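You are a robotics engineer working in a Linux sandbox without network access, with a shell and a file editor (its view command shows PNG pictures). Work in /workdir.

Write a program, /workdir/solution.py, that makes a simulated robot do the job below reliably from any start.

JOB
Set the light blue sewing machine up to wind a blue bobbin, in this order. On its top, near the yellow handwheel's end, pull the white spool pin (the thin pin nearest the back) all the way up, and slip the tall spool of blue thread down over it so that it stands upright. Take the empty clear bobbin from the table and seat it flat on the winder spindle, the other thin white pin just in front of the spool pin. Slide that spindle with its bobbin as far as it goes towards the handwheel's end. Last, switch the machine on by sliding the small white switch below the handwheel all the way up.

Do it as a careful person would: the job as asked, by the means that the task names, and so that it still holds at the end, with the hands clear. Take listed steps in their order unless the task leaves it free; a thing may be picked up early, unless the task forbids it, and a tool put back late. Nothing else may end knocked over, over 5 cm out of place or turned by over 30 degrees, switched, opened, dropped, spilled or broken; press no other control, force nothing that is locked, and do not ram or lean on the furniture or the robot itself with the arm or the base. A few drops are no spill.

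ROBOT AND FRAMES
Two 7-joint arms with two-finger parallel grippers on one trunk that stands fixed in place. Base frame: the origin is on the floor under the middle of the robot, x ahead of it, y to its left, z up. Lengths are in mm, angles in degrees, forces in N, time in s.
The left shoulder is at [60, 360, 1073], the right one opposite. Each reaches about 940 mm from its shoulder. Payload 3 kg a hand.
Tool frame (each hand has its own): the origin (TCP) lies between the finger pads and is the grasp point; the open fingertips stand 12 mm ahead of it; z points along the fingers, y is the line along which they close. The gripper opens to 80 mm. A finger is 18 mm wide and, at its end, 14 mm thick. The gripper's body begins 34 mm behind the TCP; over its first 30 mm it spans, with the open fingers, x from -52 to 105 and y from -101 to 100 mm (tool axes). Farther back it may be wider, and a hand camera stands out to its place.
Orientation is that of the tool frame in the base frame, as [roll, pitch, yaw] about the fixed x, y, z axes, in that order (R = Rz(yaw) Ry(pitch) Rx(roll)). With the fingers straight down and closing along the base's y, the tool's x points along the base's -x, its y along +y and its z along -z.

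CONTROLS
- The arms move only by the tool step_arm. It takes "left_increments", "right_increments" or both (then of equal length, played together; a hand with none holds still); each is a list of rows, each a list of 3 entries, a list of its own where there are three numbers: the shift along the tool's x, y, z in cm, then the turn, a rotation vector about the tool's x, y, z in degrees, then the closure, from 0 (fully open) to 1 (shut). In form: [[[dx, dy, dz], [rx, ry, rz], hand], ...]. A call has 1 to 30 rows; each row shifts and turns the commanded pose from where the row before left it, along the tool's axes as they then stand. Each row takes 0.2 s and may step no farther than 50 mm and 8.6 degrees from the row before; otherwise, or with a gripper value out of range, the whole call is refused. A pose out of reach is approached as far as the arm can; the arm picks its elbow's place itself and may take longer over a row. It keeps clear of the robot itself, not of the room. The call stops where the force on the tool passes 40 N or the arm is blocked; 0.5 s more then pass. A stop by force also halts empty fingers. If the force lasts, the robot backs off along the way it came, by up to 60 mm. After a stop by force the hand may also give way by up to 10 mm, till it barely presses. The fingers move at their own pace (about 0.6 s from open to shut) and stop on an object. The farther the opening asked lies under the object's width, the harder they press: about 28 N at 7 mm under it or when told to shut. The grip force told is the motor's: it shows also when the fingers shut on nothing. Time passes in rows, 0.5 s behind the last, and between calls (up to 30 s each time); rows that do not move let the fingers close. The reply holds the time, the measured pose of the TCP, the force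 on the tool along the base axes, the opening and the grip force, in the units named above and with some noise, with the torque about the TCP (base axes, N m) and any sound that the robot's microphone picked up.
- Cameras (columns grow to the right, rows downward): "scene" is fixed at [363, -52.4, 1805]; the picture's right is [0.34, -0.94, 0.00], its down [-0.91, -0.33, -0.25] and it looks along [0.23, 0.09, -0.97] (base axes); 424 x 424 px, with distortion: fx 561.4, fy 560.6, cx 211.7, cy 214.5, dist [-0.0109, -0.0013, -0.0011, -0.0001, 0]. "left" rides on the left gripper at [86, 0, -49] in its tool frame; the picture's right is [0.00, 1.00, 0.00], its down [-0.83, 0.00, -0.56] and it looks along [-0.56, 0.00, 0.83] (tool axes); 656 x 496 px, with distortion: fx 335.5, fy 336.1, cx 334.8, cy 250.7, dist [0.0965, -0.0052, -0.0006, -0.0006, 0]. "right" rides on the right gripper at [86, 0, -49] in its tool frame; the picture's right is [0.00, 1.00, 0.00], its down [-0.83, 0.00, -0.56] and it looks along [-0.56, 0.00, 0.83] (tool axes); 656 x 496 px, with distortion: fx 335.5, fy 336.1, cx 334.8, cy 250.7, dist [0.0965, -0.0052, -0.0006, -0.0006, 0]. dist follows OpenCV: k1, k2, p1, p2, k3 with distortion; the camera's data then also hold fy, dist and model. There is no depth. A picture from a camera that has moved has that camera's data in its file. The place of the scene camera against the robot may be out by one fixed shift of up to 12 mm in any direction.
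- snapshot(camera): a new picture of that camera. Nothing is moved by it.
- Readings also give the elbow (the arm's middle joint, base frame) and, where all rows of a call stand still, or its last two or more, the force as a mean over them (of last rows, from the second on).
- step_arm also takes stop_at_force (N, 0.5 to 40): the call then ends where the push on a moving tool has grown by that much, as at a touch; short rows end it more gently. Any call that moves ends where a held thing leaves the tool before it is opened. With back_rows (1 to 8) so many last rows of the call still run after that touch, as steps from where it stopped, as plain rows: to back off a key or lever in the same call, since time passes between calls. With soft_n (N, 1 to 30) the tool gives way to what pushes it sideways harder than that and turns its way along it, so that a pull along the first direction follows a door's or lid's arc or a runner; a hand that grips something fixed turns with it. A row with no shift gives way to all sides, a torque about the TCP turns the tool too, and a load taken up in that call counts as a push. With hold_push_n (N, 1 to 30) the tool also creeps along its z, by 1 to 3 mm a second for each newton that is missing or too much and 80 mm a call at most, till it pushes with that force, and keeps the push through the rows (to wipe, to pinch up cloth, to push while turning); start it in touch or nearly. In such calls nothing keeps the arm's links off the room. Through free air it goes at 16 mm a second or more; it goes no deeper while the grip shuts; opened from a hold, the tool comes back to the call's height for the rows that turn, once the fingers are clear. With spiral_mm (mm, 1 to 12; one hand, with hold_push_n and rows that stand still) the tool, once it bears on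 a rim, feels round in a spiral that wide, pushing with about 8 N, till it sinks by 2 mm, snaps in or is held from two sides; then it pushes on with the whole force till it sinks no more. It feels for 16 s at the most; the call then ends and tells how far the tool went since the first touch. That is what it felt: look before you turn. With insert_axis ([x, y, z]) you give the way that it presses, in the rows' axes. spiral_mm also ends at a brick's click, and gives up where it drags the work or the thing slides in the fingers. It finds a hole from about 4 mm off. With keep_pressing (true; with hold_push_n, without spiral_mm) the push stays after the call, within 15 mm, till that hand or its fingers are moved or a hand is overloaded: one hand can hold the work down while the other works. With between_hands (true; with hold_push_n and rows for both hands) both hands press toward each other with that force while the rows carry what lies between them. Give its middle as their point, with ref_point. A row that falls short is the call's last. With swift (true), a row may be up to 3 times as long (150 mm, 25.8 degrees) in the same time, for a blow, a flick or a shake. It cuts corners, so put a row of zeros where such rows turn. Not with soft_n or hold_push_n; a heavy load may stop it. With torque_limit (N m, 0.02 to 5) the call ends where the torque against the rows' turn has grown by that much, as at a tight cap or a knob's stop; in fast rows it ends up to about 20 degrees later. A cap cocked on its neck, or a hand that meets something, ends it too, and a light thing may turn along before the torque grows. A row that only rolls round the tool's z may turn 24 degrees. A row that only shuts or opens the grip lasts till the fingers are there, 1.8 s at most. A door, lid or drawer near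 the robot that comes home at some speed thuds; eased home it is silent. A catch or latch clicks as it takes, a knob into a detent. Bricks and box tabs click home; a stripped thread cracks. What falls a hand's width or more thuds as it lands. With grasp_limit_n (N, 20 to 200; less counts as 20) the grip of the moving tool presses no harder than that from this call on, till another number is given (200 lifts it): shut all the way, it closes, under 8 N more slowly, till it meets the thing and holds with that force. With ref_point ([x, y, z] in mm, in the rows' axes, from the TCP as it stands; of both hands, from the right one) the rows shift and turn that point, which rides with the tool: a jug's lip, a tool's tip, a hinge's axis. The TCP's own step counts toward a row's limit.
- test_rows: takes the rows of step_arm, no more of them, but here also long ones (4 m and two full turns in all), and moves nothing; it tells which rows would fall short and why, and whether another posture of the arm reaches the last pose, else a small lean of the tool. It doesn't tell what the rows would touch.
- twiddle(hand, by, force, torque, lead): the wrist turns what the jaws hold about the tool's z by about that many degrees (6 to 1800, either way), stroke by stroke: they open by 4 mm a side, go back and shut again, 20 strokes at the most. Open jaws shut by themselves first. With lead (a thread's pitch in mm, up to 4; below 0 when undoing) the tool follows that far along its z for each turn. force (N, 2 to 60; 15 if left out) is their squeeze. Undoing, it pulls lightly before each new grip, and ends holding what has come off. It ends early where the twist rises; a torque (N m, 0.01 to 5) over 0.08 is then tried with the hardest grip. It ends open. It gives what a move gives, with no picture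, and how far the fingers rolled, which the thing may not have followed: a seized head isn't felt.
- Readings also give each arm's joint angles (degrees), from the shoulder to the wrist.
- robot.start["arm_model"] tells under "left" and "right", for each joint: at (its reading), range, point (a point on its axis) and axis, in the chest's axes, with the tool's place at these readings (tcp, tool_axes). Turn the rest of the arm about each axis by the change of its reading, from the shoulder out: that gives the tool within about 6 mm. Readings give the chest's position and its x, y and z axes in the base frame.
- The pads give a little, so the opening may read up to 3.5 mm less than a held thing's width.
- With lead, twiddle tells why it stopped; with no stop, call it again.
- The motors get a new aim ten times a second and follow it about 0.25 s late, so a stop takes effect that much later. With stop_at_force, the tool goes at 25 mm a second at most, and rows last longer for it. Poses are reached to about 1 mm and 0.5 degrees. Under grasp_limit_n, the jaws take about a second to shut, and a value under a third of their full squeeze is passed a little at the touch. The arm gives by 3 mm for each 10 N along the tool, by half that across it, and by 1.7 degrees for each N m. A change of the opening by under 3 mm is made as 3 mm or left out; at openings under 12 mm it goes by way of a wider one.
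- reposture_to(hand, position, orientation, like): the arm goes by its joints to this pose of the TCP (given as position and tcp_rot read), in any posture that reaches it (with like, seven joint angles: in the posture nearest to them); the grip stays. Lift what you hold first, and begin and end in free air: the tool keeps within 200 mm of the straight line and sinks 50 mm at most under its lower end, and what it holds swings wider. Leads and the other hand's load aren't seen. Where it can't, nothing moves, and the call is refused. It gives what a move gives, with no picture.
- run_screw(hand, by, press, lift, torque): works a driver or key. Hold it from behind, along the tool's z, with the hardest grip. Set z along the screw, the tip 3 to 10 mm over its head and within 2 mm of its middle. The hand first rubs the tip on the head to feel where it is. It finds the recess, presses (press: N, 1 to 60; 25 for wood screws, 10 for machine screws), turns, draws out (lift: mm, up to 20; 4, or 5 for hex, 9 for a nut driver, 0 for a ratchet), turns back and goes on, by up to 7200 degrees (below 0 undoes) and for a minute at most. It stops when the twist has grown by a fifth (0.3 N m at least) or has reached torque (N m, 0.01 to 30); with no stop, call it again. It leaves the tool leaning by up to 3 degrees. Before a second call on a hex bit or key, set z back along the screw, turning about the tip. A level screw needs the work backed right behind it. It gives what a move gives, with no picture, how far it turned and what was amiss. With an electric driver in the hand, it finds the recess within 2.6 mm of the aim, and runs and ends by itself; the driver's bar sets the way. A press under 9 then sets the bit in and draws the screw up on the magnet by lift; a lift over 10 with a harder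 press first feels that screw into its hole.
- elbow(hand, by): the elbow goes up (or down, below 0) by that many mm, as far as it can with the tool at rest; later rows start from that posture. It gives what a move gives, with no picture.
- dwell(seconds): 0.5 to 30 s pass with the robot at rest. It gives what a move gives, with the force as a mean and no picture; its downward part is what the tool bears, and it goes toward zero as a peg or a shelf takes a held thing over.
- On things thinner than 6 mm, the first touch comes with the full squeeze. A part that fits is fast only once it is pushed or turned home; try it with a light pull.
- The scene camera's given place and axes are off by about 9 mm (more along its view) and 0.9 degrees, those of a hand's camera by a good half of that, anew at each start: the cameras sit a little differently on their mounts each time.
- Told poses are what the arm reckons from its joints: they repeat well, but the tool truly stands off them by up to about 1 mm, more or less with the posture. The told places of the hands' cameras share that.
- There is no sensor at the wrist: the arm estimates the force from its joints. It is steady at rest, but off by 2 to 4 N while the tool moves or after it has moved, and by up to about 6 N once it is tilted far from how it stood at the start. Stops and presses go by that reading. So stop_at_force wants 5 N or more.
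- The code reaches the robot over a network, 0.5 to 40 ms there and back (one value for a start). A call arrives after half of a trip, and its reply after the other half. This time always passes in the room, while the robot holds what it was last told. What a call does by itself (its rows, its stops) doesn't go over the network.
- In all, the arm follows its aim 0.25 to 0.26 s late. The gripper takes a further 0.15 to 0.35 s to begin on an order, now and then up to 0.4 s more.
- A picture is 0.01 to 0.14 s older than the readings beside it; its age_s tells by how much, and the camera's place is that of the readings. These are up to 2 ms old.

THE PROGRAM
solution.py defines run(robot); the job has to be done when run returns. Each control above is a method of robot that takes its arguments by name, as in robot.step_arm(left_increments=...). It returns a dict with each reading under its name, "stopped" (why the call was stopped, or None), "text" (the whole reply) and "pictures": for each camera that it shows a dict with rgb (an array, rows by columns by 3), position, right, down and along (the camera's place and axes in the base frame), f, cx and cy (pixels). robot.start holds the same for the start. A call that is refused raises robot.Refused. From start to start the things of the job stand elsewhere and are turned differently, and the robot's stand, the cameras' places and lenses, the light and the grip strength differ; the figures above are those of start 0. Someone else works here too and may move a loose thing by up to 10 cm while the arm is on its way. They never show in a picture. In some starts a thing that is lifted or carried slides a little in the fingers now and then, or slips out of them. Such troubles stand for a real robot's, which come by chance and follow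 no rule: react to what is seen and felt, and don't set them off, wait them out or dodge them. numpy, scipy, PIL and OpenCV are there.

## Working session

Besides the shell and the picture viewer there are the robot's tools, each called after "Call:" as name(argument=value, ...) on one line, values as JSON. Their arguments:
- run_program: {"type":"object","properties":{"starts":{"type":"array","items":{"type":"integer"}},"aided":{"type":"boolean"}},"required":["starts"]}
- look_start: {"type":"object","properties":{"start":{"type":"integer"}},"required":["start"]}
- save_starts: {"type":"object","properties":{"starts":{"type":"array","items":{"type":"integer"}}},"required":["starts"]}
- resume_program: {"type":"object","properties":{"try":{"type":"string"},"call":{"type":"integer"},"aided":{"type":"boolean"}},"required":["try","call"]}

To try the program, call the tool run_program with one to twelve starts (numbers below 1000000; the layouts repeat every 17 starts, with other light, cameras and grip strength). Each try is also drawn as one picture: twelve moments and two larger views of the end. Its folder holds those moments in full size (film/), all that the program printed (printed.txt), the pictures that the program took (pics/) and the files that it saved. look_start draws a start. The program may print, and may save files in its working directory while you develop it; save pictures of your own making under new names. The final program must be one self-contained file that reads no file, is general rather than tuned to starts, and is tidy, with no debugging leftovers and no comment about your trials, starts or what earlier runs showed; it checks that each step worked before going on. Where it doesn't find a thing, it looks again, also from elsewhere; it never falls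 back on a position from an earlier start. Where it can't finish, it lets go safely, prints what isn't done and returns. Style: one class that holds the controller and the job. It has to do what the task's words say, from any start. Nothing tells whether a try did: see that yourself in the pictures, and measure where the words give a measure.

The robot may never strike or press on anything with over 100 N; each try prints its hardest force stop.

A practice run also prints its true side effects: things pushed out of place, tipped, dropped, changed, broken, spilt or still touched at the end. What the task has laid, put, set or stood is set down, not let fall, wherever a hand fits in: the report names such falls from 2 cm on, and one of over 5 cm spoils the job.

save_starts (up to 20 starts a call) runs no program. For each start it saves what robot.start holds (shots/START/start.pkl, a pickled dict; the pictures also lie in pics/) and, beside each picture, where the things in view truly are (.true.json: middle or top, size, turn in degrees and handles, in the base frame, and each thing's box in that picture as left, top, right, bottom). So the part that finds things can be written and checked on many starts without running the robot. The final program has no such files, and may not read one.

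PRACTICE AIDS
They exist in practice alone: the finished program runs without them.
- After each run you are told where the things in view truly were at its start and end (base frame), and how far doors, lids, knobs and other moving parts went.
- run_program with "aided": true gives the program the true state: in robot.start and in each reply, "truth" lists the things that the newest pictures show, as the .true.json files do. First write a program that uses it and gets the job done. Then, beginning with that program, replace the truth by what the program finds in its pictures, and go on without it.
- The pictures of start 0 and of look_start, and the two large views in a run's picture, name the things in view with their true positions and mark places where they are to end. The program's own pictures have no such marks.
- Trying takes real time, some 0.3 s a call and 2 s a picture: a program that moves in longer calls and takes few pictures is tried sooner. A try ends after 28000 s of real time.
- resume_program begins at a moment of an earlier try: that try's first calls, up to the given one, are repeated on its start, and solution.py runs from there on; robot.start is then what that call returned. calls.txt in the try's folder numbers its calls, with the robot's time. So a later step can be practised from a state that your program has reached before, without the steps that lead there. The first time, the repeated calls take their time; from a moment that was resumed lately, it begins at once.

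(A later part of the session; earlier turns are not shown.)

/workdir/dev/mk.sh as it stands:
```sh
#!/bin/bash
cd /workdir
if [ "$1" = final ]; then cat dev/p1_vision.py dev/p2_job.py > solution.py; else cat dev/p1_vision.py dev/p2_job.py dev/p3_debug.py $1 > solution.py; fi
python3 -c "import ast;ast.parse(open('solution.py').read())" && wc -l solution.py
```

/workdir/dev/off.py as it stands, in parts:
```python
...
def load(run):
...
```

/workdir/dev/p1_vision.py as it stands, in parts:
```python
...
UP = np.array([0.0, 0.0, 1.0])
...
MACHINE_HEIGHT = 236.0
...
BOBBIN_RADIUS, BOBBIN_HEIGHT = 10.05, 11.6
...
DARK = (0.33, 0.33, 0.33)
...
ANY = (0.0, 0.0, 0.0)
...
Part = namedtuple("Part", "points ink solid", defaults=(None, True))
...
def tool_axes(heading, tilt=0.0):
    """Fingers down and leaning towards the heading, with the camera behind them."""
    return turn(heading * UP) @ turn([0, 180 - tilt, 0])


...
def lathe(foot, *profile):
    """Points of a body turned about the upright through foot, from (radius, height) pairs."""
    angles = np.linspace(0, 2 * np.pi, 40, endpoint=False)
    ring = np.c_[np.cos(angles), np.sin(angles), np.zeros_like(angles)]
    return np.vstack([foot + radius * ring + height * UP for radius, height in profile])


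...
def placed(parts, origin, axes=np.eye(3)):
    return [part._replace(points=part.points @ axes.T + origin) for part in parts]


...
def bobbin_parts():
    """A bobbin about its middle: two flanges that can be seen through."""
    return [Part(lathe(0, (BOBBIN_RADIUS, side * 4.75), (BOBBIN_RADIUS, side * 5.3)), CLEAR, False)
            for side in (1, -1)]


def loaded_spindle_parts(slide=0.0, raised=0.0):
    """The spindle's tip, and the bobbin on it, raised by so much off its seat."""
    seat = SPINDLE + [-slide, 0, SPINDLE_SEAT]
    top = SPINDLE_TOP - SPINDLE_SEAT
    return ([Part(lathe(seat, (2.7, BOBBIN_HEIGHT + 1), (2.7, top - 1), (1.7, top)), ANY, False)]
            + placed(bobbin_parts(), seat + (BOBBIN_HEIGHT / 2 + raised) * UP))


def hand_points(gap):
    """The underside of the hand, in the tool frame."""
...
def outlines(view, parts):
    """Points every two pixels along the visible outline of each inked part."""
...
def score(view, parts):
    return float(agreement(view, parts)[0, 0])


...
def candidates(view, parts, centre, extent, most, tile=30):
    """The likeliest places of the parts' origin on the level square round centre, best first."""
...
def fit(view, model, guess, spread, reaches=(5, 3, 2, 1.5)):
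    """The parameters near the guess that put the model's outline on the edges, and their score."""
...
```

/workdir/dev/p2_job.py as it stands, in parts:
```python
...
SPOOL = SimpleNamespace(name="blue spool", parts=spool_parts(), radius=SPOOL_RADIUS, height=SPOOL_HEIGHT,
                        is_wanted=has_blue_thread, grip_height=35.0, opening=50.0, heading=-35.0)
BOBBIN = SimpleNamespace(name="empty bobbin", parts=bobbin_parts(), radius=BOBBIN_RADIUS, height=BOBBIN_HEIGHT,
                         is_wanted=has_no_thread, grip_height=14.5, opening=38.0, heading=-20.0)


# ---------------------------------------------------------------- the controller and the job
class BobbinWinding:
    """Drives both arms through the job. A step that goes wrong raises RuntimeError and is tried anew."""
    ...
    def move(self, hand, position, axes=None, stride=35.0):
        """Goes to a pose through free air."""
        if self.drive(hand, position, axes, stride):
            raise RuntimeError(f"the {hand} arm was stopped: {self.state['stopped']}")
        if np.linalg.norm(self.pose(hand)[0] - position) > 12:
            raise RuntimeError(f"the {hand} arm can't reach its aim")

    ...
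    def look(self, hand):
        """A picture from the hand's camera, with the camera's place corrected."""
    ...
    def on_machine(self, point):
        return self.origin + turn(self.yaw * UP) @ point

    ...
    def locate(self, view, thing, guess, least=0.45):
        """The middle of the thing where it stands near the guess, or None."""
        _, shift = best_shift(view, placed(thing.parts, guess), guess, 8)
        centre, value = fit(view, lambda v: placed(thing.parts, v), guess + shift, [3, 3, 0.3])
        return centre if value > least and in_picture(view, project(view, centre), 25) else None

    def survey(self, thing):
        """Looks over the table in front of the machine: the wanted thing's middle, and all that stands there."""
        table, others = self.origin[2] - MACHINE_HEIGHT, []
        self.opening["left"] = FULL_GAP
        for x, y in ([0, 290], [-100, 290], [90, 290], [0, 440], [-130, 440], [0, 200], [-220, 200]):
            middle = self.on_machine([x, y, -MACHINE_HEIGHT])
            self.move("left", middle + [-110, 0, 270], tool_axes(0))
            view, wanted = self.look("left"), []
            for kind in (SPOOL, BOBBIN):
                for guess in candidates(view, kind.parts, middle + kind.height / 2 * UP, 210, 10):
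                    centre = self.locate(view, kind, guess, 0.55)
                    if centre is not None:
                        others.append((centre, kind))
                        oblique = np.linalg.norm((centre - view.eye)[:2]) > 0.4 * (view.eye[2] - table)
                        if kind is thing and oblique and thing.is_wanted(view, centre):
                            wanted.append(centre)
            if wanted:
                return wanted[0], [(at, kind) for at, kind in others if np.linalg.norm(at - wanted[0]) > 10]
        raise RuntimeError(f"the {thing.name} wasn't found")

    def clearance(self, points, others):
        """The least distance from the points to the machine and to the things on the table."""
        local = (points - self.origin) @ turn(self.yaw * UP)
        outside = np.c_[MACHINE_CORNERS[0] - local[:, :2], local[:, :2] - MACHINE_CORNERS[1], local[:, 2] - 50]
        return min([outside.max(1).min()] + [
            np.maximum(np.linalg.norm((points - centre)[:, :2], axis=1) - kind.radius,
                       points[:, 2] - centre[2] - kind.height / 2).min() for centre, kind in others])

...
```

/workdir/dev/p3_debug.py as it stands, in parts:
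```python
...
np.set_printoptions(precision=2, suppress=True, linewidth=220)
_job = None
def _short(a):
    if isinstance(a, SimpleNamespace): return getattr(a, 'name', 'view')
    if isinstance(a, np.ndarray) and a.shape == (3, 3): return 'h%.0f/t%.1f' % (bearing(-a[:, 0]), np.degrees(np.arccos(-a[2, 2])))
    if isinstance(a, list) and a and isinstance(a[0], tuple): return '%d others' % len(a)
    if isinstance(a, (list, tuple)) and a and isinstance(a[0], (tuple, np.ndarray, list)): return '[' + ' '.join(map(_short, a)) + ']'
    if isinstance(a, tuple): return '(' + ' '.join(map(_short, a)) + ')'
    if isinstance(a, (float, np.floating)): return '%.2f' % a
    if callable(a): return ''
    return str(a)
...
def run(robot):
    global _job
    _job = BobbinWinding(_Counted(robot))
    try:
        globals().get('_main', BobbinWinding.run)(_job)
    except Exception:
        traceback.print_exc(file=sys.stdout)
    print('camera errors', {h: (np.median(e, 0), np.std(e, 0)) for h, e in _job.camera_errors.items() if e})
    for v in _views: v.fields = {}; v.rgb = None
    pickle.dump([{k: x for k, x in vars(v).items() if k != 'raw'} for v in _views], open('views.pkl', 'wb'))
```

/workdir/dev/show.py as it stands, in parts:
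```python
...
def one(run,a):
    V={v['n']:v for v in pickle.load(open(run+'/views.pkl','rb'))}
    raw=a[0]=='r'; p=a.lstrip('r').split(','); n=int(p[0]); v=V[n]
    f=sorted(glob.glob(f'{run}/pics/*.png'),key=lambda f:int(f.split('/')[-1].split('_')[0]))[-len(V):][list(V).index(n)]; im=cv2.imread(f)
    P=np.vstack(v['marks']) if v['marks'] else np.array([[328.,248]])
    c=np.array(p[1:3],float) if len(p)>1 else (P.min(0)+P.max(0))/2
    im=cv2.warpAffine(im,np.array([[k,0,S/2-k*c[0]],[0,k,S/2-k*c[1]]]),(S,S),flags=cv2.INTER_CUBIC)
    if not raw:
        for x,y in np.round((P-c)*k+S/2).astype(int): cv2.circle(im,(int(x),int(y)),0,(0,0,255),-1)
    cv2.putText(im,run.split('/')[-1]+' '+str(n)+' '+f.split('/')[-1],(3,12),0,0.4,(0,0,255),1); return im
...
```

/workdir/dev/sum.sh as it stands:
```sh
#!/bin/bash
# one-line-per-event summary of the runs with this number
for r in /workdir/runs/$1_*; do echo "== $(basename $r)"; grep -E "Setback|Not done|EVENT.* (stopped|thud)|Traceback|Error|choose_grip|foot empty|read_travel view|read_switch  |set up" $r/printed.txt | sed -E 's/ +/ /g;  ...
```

View /workdir/dev/a.png

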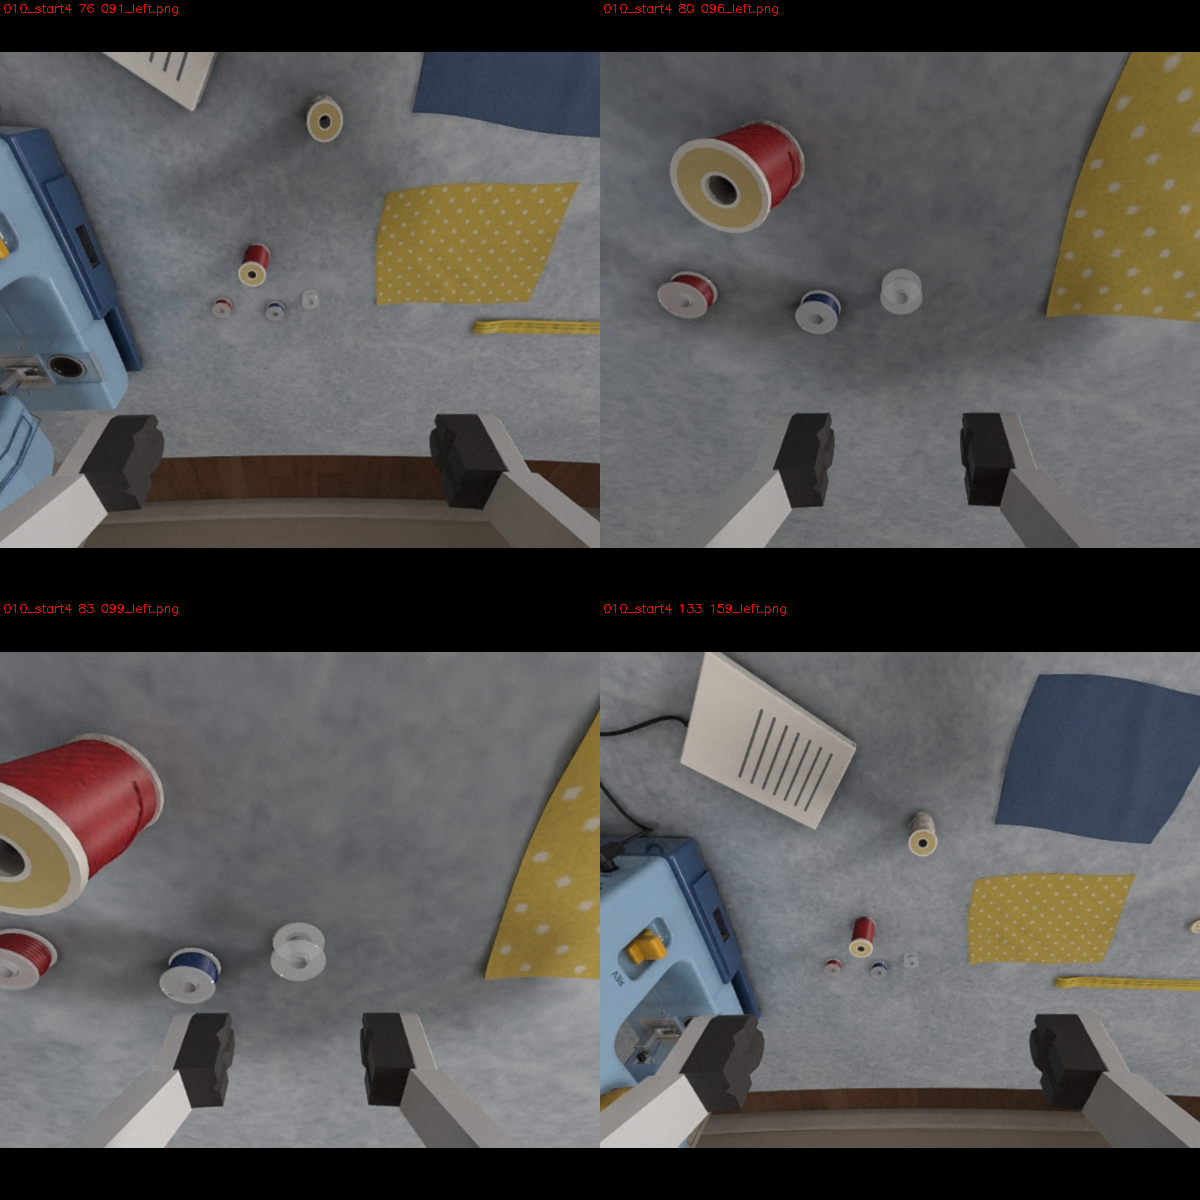

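```bash
cd /workdir; cat > dev/off2.py <<'EOF'
exec(open('dev/p1_vision.py').read()+open('dev/p2_job.py').read())
import pickle, glob, time
np.set_printoptions(precision=2,suppress=True,linewidth=200)
def views(run):
    V={v['n']:v for v in pickle.load(open(run+'/views.pkl','rb'))}
    fs=sorted(glob.glob(f'{run}/pics/*.png'),key=lambda f:int(f.split('/')[-1].split('_')[0]))[-len(V):]
    out={}
    for (n,v),f in zip(V.items(),fs):
        v=SimpleNamespace(**v); v.file=f; out[n]=v
    return out
def ready(v):
    v.rgb=cv2.GaussianBlur(cv2.imread(v.file)[:,:,::-1].astype(np.float32),(0,0),0.7); v.fields={}; return v
def draw(v,parts,c=None,k=3,S=320,txt=''):
    L=outlines(v,parts); P=np.vstack([l.pixels for l in L]) if L else np.zeros((1,2))
    if c is None: c=P.mean(0)
    im=cv2.warpAffine(np.clip(v.rgb[:,:,::-1],0,255).astype(np.uint8),np.array([[k,0,S/2-k*c[0]],[0,k,S/2-k*c[1]]]),(S,S),flags=cv2.INTER_CUBIC)
    for x,y in np.round((P-c)*k+S/2).astype(int): cv2.circle(im,(int(x),int(y)),0,(0,0,255),-1)
    cv2.putText(im,txt,(3,12),0,0.4,(0,0,255),1)
    return im
def sheet(ims,cols,out='dev/a.png'):
    ims=list(ims)
    while len(ims)%cols: ims.append(np.zeros_like(ims[0]))
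    cv2.imwrite(out,np.vstack([np.hstack(ims[i:i+cols]) for i in range(0,len(ims),cols)]))
def fake(origin,yaw=0.0):
    j=BobbinWinding.__new__(BobbinWinding); j.origin=np.array(origin,float); j.yaw=yaw; j.lift=32; j.slide=0; j.spool_on=True; j.bobbin_on=False; j.load=None
    return j
EOF
cat > dev/t1.py <<'EOF'
exec(open('dev/off2.py').read())
V=views('runs/010_start4'); j=fake([650,-167,986],0.3)
for n in (76,133):
    v=ready(V[n]); middle=j.on_machine([0,290,-236]); others=[]
    for kind in (SPOOL,BOBBIN):
        for g in candidates(v,kind.parts,middle+kind.height/2*UP,210,10):
            c=j.locate(v,kind,g,0.0)
            if c is not None:
                s=score(v,placed(kind.parts,c)); print(n,kind.name,c,'%.2f'%s)
                if s>.55: others.append((c,kind))
    c=np.array([751.7,130.6,755.9]); others=[(a,k) for a,k in others if np.linalg.norm(a-c)>10]
    pos=c+(14.5-5.8)*UP
    print([(h,round(j.clearance(pos+hand_points(38)@tool_axes(h).T,others),1)) for h in range(-110,71,10)])
EOF
python3 dev/t1.py; python3 - <<'EOF'
import json
for t in json.load(open('/workdir/shots/4/pics/000_scene.true.json'))['things']: print(t['name'],t.get('centre',t.get('top')),t.get('size'))
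EOF
```

```text
76 blue spool [573.67 139.35 772.02] 0.75
76 blue spool [698.44  74.57 772.  ] 0.76
76 blue spool [738.8   44.   771.99] 0.32
76 blue spool [762.77 308.42 772.02] 0.33
76 blue spool [757.95 337.31 771.96] 0.26
76 blue spool [760.01 352.9  772.01] 0.29
76 blue spool [745.84  93.38 772.01] 0.23
76 blue spool [629.7  324.92 771.99] 0.19
76 blue spool [602.96 -95.03 771.99] 0.18
76 blue spool [721.73 204.36 772.  ] 0.19
76 empty bobbin [751.73 130.63 755.79] 0.56
76 empty bobbin [794.92 343.5  755.8 ] 0.42
76 empty bobbin [554.67 200.42 755.79] 0.41
76 empty bobbin [561.26  33.06 755.8 ] 0.36
76 empty bobbin [740.14  39.36 755.8 ] 0.36
76 empty bobbin [767.51 253.02 755.81] 0.35
76 empty bobbin [742.13  20.55 755.79] 0.35
76 empty bobbin [744.44  85.9  755.8 ] 0.32
76 empty bobbin [763.77 339.54 755.79] 0.37
76 empty bobbin [ 792.35 -110.04  755.74] 0.21
[(-110, np.float64(10.4)), (-100, np.float64(15.6)), (-90, np.float64(20.0)), (-80, np.float64(10.3)), (-70, np.float64(4.6)), (-60, np.float64(4.6)), (-50, np.float64(4.6)), (-40, np.float64(4.6)), (-30, np.float64(4.6)), (-20, np.float64(4.6)), (-10, np.float64(6.8)), (0, np.float64(17.3)), (10, np.float64(17.6)), (20, np.float64(15.6)), (30, np.float64(15.6)), (40, np.float64(15.6)), (50, np.float64(15.6)), (60, np.float64(15.6)), (70, np.float64(15.6))]
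133 blue spool [697.97  75.21 771.98] 0.74
133 blue spool [573.6  139.91 771.99] 0.58
133 blue spool [870.14 323.84 772.04] 0.56
133 blue spool [671.36  80.88 772.  ] 0.40
133 blue spool [870.62 324.   772.02] 0.56
133 blue spool [747.39 310.77 771.99] 0.34
133 blue spool [811.53 -88.92 771.98] 0.20
133 blue spool [824.16 -92.68 771.98] 0.33
133 blue spool [841.31 -87.93 772.01] 0.30
133 blue spool [746.09 338.37 771.99] 0.30
133 empty bobbin [750.74 131.21 755.79] 0.57
133 empty bobbin [571.1  142.03 755.8 ] 0.46
133 empty bobbin [505.15  71.19 755.8 ] 0.46
133 empty bobbin [777.67  88.24 755.79] 0.31
133 empty bobbin [511.34 202.06 755.8 ] 0.36
133 empty bobbin [477.84 210.46 755.81] 0.38
133 empty bobbin [491.96 204.42 755.81] 0.38
133 empty bobbin [486.26  41.08 755.8 ] 0.36
133 empty bobbin [794.73 344.6  755.8 ] 0.38
133 empty bobbin [565.48  32.   755.81] 0.31
[(-110, np.float64(10.5)), (-100, np.float64(15.9)), (-90, np.float64(19.4)), (-80, np.float64(9.5)), (-70, np.float64(4.6)), (-60, np.float64(4.6)), (-50, np.float64(4.6)), (-40, np.float64(4.6)), (-30, np.float64(4.6)), (-20, np.float64(4.6)), (-10, np.float64(7.4)), (0, np.float64(17.8)), (10, np.float64(16.8)), (20, np.float64(15.6)), (30, np.float64(15.6)), (40, np.float64(15.6)), (50, np.float64(15.6)), (60, np.float64(15.6)), (70, np.float64(15.6))]
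spool pin [650.0, -167.0, 978.0] None
thread spool [635.0, 100.0, 772.0] [26.0, 26.0, 44.0]
spool pin seat [650.0, -167.0, 986.0] [30.0, 30.0]
empty bobbin [754.0, 131.0, 756.0] [20.0, 20.0, 12.0]
winder spindle seat [630.0, -144.0, 990.0] [24.0, 24.0]
power switch [587.0, -109.0, 853.0] None
winder spindle [630.0, -144.0, 995.0] None
handwheel [580.0, -137.0, 940.0] None
stitch dial [726.0, -80.0, 947.0] None
tension dial [783.0, -96.0, 954.0] None
reverse lever [645.0, -87.0, 851.0] None
sewing machine [727.0, -137.0, 875.0] [272.0, 109.0, 251.0]
power plug [580.0, -157.0, 802.0] [10.0, 10.0, 20.0]
thread spool [575.0, 140.0, 772.0] [26.0, 26.0, 44.0]
pedal plug [582.0, -115.0, 809.0] [10.0, 25.0, 16.0]
thread spool [700.0, 75.0, 772.0] [26.0, 26.0, 44.0]
```

```bash
cd /workdir; cat > dev/t1.py <<'EOF'
exec(open('dev/off2.py').read())
def wound(r=8.8):
    return [Part(lathe(0,(3,5.5)),DARK,False),Part(lathe(0,(BOBBIN_RADIUS,4.75),(BOBBIN_RADIUS,5.3)),ANY),Part(lathe(0,(r,-4.75),(r,4.75)),DARK),Part(lathe(0,(BOBBIN_RADIUS,-4.75),(BOBBIN_RADIUS,-5.3)),ANY)]
V=views('runs/010_start4'); j=fake([650,-167,986],0.3); ims=[]
for n in (80,83,76):
    v=ready(V[n])
    for g in ([770,90,755.8],[765,30,755.8]):
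        x,s=fit(v,lambda x:placed(wound(x[3]),x[:3]),[*g,8.8],[3,3,.3,2]); print(n,x,s)
        ims.append(draw(v,placed(wound(x[3]),x[:3]),k=4 if n!=76 else 8))
sheet(ims,3)
EOF
python3 dev/t1.py
```

```text
80 [769.38  89.7  755.79   8.6 ] 0.8901230096817017
80 [764.65  29.83 755.71   8.51] 0.8180660605430603
83 [769.73  89.8  755.63   8.47] 0.8083673715591431
83 [765.05  29.88 755.51   8.31] 0.7271028757095337
76 [767.6   89.84 755.78   8.21] 0.6596719026565552
76 [762.98  29.99 755.78   8.36] 0.723021388053894
```

View /workdir/dev/a.png

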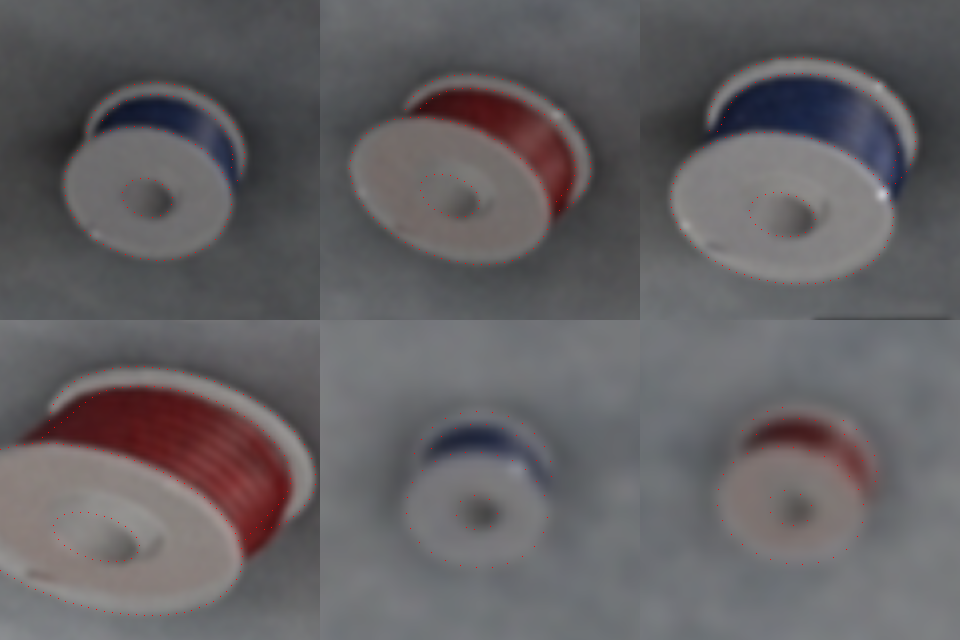

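```bash
cd /workdir; python3 - <<'EOF'
import cv2,numpy as np
ims=[cv2.resize(cv2.imread(f'shots/{k}/pics/000_scene.png'),(220,220),interpolation=cv2.INTER_AREA) for k in range(17)]
ims.append(np.zeros_like(ims[0]))
cv2.imwrite('dev/a.png',np.vstack([np.hstack(ims[i:i+6]) for i in (0,6,12)]))
EOF
```

```text
(no output)
```

View /workdir/dev/a.png

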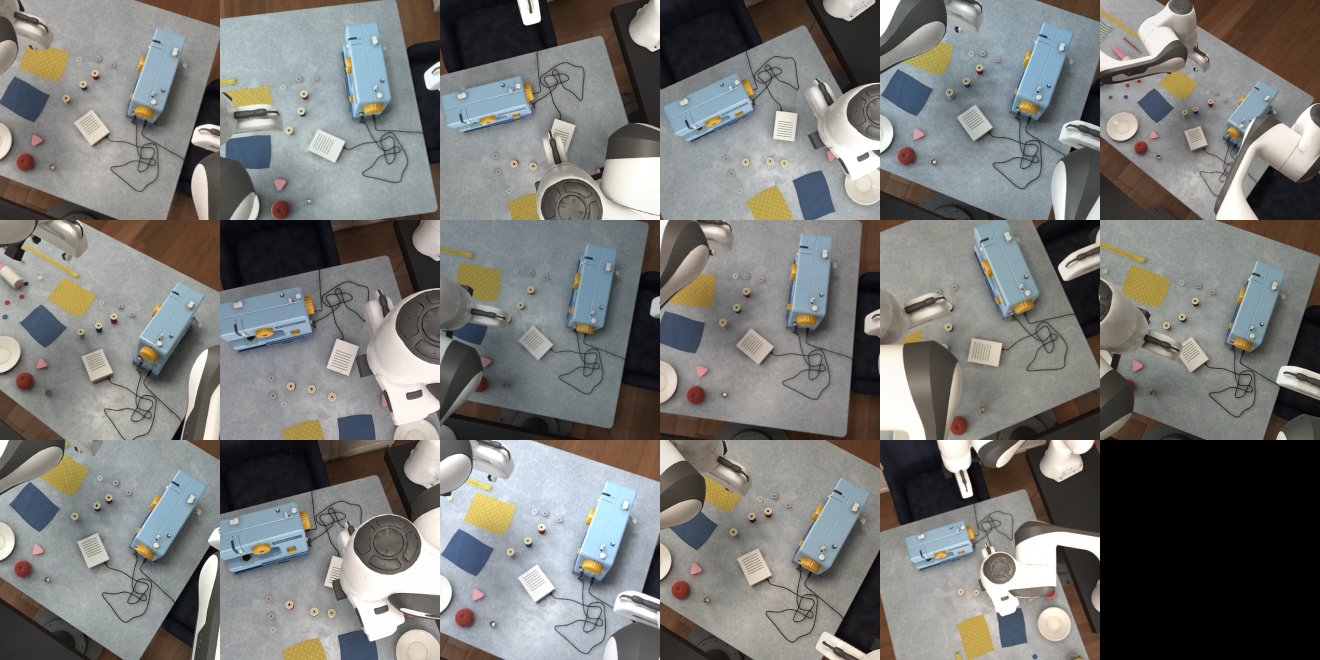

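```bash
cd /workdir; python3 - <<'EOF'
import re
p=open('dev/p1_vision.py').read()
p=p.replace('''def loaded_spindle_parts(''','''def wound_bobbin_parts():
    upper, lower = (part._replace(ink=ANY, solid=True) for part in bobbin_parts())
    return [Part(lathe(0, (3, 5.5)), DARK, False), upper, Part(lathe(0, (8.4, -4.75), (8.4, 4.75)), DARK), lower]


def loaded_spindle_parts(''')
open('dev/p1_vision.py','w').write(p)
p=open('dev/p2_job.py').read()
p=p.replace('''opening=38.0, heading=-20.0)
''','''opening=38.0, heading=-20.0)
WOUND_BOBBIN = SimpleNamespace(parts=wound_bobbin_parts(), radius=BOBBIN_RADIUS, height=BOBBIN_HEIGHT)
''')
a=p.index('        for x, y in ([0, 290]'); b=p.index('        raise RuntimeError(f"the {thing.name} wasn\'t found")')
p=p[:a]+'''        for x, y, height in LOOKOUTS:
            middle = self.on_machine([x, y, -MACHINE_HEIGHT])
            self.move("left", middle + [-0.3 * height, 0, height], tool_axes(0))
            view, wanted = self.look("left"), []
            for kind in (SPOOL, BOBBIN, WOUND_BOBBIN):
                for guess in candidates(view, kind.parts, middle + kind.height / 2 * UP, 210, 8):
                    centre = self.locate(view, kind, guess, 0.52)
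                    if centre is not None:
                        others.append((centre, kind))
                        oblique = np.linalg.norm((centre - view.eye)[:2]) > 0.4 * (view.eye[2] - table)
                        if kind is thing and oblique and thing.is_wanted(view, centre):
                            wanted.append(centre)
            if wanted:
                best = max(wanted, key=lambda at: score(view, placed(thing.parts, at)))
                return best, [(at, kind) for at, kind in others if np.linalg.norm((at - best)[:2]) > 15]
'''+p[b:]
p=p.replace('''WOUND_BOBBIN = SimpleNamespace(parts=wound_bobbin_parts(), radius=BOBBIN_RADIUS, height=BOBBIN_HEIGHT)
''','''WOUND_BOBBIN = SimpleNamespace(name="wound bobbin", parts=wound_bobbin_parts(), radius=BOBBIN_RADIUS,
                               height=BOBBIN_HEIGHT)

# Spots on the table to look at, in the machine's frame, and the hand's height over the table for each.
LOOKOUTS = [(20, 290, 170), (-100, 290, 170), (110, 290, 170), (20, 420, 170), (-130, 420, 170),
            (0, 200, 280), (-220, 200, 280)]
''')
open('dev/p2_job.py','w').write(p)
p=open('dev/p3_debug.py').read()
p=p.replace('''_job = None
''','''_job = None
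_log = open('debug.txt', 'w', buffering=1)
_print = print
def print(*a, **k):
    if str(a[0]).startswith(('Setback', 'Not done')) or k: _print(_job.robot.n, *a, **k)
    _print(*a, file=_log)
''',1)
p=p.replace("traceback.print_exc(file=sys.stdout)","traceback.print_exc(file=sys.stdout); traceback.print_exc(file=_log)")
p=p.replace("""    if isinstance(a, list) and a and isinstance(a[0], tuple): return '%d others' % len(a)
""","""    if isinstance(a, list) and a and isinstance(a[0], tuple): return ' '.join('%s(%.0f,%.0f)' % (k.name[0], c[0], c[1]) for c, k in a)
""")
open('dev/p3_debug.py','w').write(p)
EOF
sed -i 's#\$r/printed.txt#$r/debug.txt#' dev/sum.sh; dev/mk.sh
```

```text
1015 solution.py
```

Call:
run_program(starts=[5,6,7,8,10,12,13,14,15,16,26,28])

```text
start 5: the program ran to its end; ended at 214 s after 156 calls; force stops 0; side effects: none; picture: runs/011_start5/film.png
truly, at the start (base frame, mm): spool pin middle [700.0, -167.0, 978.0], slid to -0.0 (shut 0.0, open 32.0); thread spool middle [671.0, 109.0, 772.0], turned -144.0 degrees; spool pin seat top [700.0, -167.0, 986.0], turned -180.0 degrees; empty bobbin middle [799.0, 128.0, 756.0], turned 141.0 degrees; winder spindle seat top [680.0, -144.0, 990.0], turned -180.0 degrees; power switch middle [637.0, -109.0, 853.0], slid to -0.0 (shut 0.0, open 10.0); winder spindle middle [680.0, -144.0, 995.0], turned to -0.0 degrees (shut 0.0, open 360.0); stitch dial middle [776.0, -80.0, 947.0], turned to 40.0 degrees (shut 0.0, open 280.0); tension dial middle [833.0, -96.0, 954.0], turned to 80.0 degrees (shut 0.0, open 160.0); handwheel middle [630.0, -137.0, 940.0], turned to -0.0 degrees (shut 0.0, open 360.0); reverse lever middle [695.0, -87.0, 851.0], slid to -0.0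 (shut 0.0, open 12.0); thread spool middle [625.0, 140.0, 772.0], turned 180.0 degrees; sewing machine middle [777.0, -137.0, 875.0], turned -180.0 degrees; thread spool middle [750.0, 75.0, 772.0], turned -180.0 degrees; pedal tread middle [559.0, 17.0, 772.0], turned to -0.0 degrees (shut 0.0, open 7.0); pedal plug middle [632.0, -115.0, 809.0], turned -90.0 degrees
truly, at the end (base frame, mm): spool pin middle [700.0, -167.0, 1010.0], slid to 32.0 (shut 0.0, open 32.0); thread spool middle [701.0, -166.0, 1008.0], turned -149.0 degrees; spool pin seat top [700.0, -167.0, 986.0], turned 180.0 degrees; empty bobbin middle [674.0, -143.0, 996.0], turned -148.0 degrees; winder spindle seat top [674.0, -143.0, 990.0], turned 180.0 degrees; power switch middle [637.0, -108.0, 863.0], slid to 10.0 (shut 0.0, open 10.0); winder spindle middle [674.0, -143.0, 995.0], turned to 1.7 degrees (shut 0.0, open 360.0); handwheel middle [630.0, -136.0, 940.0], turned to 0.0 degrees (shut 0.0, open 360.0); button dish middle [390.0, 340.0, 760.0], turned -180.0 degrees
truly, parts that move: spool pin slides from 0 (shut) to 32 (open) mm: -0 at the start, -0 to 32 on the way, 32 at the end; power switch slides from 0 (shut) to 10 (open) mm: -0 at the start, -0 to 10 on the way, 10 at the end; winder spindle turns from 0 (shut) to 360 (open) degrees: -0 at the start, -3.8 to 1.7 on the way, 1.7 at the end; stitch dial turns from 0 (shut) to 280 (open) degrees: 40 at the start, 40 to 40 on the way, 40 at the end; tension dial turns from 0 (shut) to 160 (open) degrees: 80 at the start, 80 to 80 on the way, 80 at the end; handwheel turns from 0 (shut) to 360 (open) degrees: -0 at the start, -0 to -0 on the way, 0 at the end; reverse lever slides from 0 (shut) to 12 (open) mm: -0 at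 the start, -0 to -0 on the way, -0 at the end; pedal tread turns from 0 (shut) to 7 (open) degrees: -0 at the start, -0 to -0 on the way, -0 at the end
42 Setback: the blue spool is no longer where it was

start 6: the program ran to its end; ended at 185 s after 145 calls; force stops 0; side effects: none; picture: runs/011_start6/film.png
truly, at the start (base frame, mm): spool pin middle [650.0, -117.0, 978.0], slid to -0.0 (shut 0.0, open 32.0); thread spool middle [635.0, 150.0, 772.0], turned 180.0 degrees; spool pin seat top [650.0, -117.0, 986.0], turned 180.0 degrees; empty bobbin middle [742.0, 214.0, 756.0], turned 108.0 degrees; winder spindle seat top [630.0, -94.0, 990.0], turned 180.0 degrees; power switch middle [587.0, -59.0, 853.0], slid to -0.0 (shut 0.0, open 10.0); winder spindle middle [630.0, -94.0, 995.0], turned to -0.0 degrees (shut 0.0, open 360.0); handwheel middle [580.0, -87.0, 940.0], turned to -0.0 degrees (shut 0.0, open 360.0); sewing machine middle [727.0, -87.0, 875.0], turned 180.0 degrees; stitch dial middle [726.0, -31.0, 947.0], turned to 40.0 degrees (shut 0.0, open 280.0); presser foot lever middle [799.0, -159.0, 885.0], turned to -0.0 degrees (shut 0.0, open 55.0); power plug middle [580.0, -107.0, 802.0], turned -90.0 degrees; tension dial middle [783.0, -46.0, 954.0], turned to 80.0 degrees (shut 0.0, open 160.0); pedal plug middle [582.0, -65.0, 809.0], turned -90.0 degrees; reverse lever middle [644.0, -37.0, 851.0], slid to -0.0 (shut 0.0, open 12.0)
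truly, at the end (base frame, mm): spool pin middle [650.0, -117.0, 1010.0], slid to 32.0 (shut 0.0, open 32.0); thread spool middle [650.0, -117.0, 1008.0], turned 167.0 degrees; spool pin seat top [650.0, -117.0, 986.0], turned 180.0 degrees; empty bobbin middle [624.0, -94.0, 996.0], turned 77.0 degrees; winder spindle seat top [624.0, -94.0, 990.0], turned 180.0 degrees; power switch middle [587.0, -59.0, 863.0], slid to 10.0 (shut 0.0, open 10.0); winder spindle middle [624.0, -94.0, 995.0], turned to 0.3 degrees (shut 0.0, open 360.0); handwheel middle [580.0, -87.0, 940.0], turned to 0.0 degrees (shut 0.0, open 360.0); button dish middle [340.0, 390.0, 760.0], turned 180.0 degrees; denim patch middle [527.0, 346.0, 751.0], its own corners [[599.0, 418.0, 751.0], [482.0, 432.0, 753.0], [458.0, 277.0, 751.0], [575.0, 262.0, 751.0]], 100% lying open
truly, parts that move: spool pin slides from 0 (shut) to 32 (open) mm: -0 at the start, -0 to 32 on the way, 32 at the end; power switch slides from 0 (shut) to 10 (open) mm: -0 at the start, -0 to 10 on the way, 10 at the end; winder spindle turns from 0 (shut) to 360 (open) degrees: -0 at the start, -1 to 0.4 on the way, 0.3 at the end; handwheel turns from 0 (shut) to 360 (open) degrees: -0 at the start, -0 to -0 on the way, 0 at the end; stitch dial turns from 0 (shut) to 280 (open) degrees: 40 at the start, 40 to 40 on the way, 40 at the end; presser foot lever turns from 0 (shut) to 55 (open) degrees: -0 at the start, -0 to -0 on the way, -0 at the end; tension dial turns from 0 (shut) to 160 (open) degrees: 80 at the start, 80 to 80 on the way, 80 at the end; reverse lever slides from 0 (shut) to 12 (open) mm: -0 at the start, -0 to -0 on the way, -0 at the end

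start 7: the program ran to its end; ended at 89 s after 68 calls; force stops 0; side effects: spool blue tipped; spool blue on the floor; spool blue was dropped, not set down; power switch was not taken as far as it goes; picture: runs/011_start7/film.png
truly, at the start (base frame, mm): spool pin middle [650.0, -167.0, 978.0], slid to -0.0 (shut 0.0, open 32.0); thread spool middle [635.0, 100.0, 772.0], turned -180.0 degrees; spool pin seat top [650.0, -167.0, 986.0], turned -180.0 degrees; empty bobbin middle [740.0, 127.0, 756.0], turned -10.0 degrees; winder spindle seat top [630.0, -144.0, 990.0], turned -180.0 degrees; power switch middle [587.0, -109.0, 853.0], slid to -0.0 (shut 0.0, open 10.0); winder spindle middle [630.0, -144.0, 995.0], turned to -0.0 degrees (shut 0.0, open 360.0); handwheel middle [580.0, -137.0, 940.0], turned to -0.0 degrees (shut 0.0, open 360.0); stitch dial middle [726.0, -80.0, 947.0], turned to 40.0 degrees (shut 0.0, open 280.0)
truly, at the end (base frame, mm): spool pin middle [650.0, -167.0, 1010.0], slid to 31.7 (shut 0.0, open 32.0); thread spool middle [920.0, -1.0, 772.0], turned 33.0 degrees; spool pin seat top [650.0, -167.0, 986.0], turned -180.0 degrees; empty bobbin middle [740.0, 127.0, 756.0], turned -10.0 degrees; winder spindle seat top [630.0, -144.0, 990.0], turned -180.0 degrees; power switch middle [587.0, -109.0, 853.0], slid to -0.0 (shut 0.0, open 10.0); winder spindle middle [630.0, -144.0, 995.0], turned to -0.0 degrees (shut 0.0, open 360.0); handwheel middle [580.0, -137.0, 940.0], turned to 0.0 degrees (shut 0.0, open 360.0); stitch dial middle [726.0, -80.0, 947.0], turned to 40.0 degrees (shut 0.0, open 280.0); tension dial middle [783.0, -95.0, 954.0], turned to 80.0 degrees (shut 0.0, open 160.0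); reverse lever middle [644.0, -87.0, 851.0], slid to -0.0 (shut 0.0, open 12.0); sewing machine middle [727.0, -136.0, 875.0], turned -180.0 degrees; pedal plug middle [582.0, -115.0, 809.0], turned -90.0 degrees; pedal tread middle [509.0, 17.0, 772.0], turned to -0.0 degrees (shut 0.0, open 7.0); thread spool middle [575.0, 140.0, 772.0], turned 180.0 degrees; foot pedal middle [506.0, 13.0, 761.0], turned 147.0 degrees
truly, parts that move: spool pin slides from 0 (shut) to 32 (open) mm: -0 at the start, -0 to 32 on the way, 31.7 at the end; power switch slides from 0 (shut) to 10 (open) mm: -0 at the start, -0 to -0 on the way, -0 at the end; winder spindle turns from 0 (shut) to 360 (open) degrees: -0 at the start, -0 to -0 on the way, -0 at the end; handwheel turns from 0 (shut) to 360 (open) degrees: -0 at the start, -0 to -0 on the way, 0 at the end; stitch dial turns from 0 (shut) to 280 (open) degrees: 40 at the start, 40 to 40 on the way, 40 at the end; tension dial turns from 0 (shut) to 160 (open) degrees: 80 at the start, 80 to 80 on the way, 80 at the end; reverse lever slides from 0 (shut) to 12 (open) mm: -0 at the start, -0 to -0 on the way, -0 at the end; presser foot lever turns from 0 (shut) to 55 (open) degrees: -0 at the start, -0 to -0 on the way, -0 at the end
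50 Setback: the blue spool isn't seen in the hand
58 Setback: the blue spool isn't seen in the hand
66 Setback: the blue spool isn't seen in the hand
Traceback (most recent call last):
  File "solution.py", line 916, in attempt
    step()
    ~~~~^^
  File "solution.py", line 778, in mount_spool
    self.line_up(top)
    ~~~~~~~~~~~~^^^^^
  File "solution.py", line 732, in line_up
    self.measure_load(view)
    ~~~~~~~~~~~~~~~~~^^^^^^
  File "solution.py", line 710, in measure_load
    raise RuntimeError(f"the {load.thing.name} isn't seen in the hand")
RuntimeError: the blue spool isn't seen in the hand

During handling of the above exception, another exception occurred:

Traceback (most recent call last):
  File "solution.py", line 1010, in run
    globals().get('_main', BobbinWinding.run)(_job)
    ~~~~~~~~~~~~~~~~~~~~~~~~~~~~~~~~~~~~~~~~~^^^^^^
  File "solution.py", line 931, in run
    if not self.attempt(step):
           ~~~~~~~~~~~~^^^^^^
  File "solution.py", line 920, in attempt
    self.withdraw()
    ~~~~~~~~~~~~~^^
  File "solution.py", line 911, in withdraw
    self.park(hand)
    ~~~~~~~~~^^^^^^
  File "solution.py", line 479, in park
    self.move(hand, SHOULDERS[hand] + PARKED, tool_axes(0))
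    ~~~~~~~~~^^^^^^^^^^^^^^^^^^^^^^^^^^^^^^^^^^^^^^^^^^^^^^
  File "solution.py", line 446, in move
    if self.drive(hand, position, axes, stride):
       ~~~~~~~~~~^^^^^^^^^^^^^^^^^^^^^^^^^^^^^^
  File "solution.py", line 441, in drive
    raise RuntimeError(f"the {name} slipped out")
RuntimeError: the blue spool slipped out

start 8: the program ran to its end; ended at 218 s after 164 calls; force stops 0; side effects: none; picture: runs/011_start8/film.png
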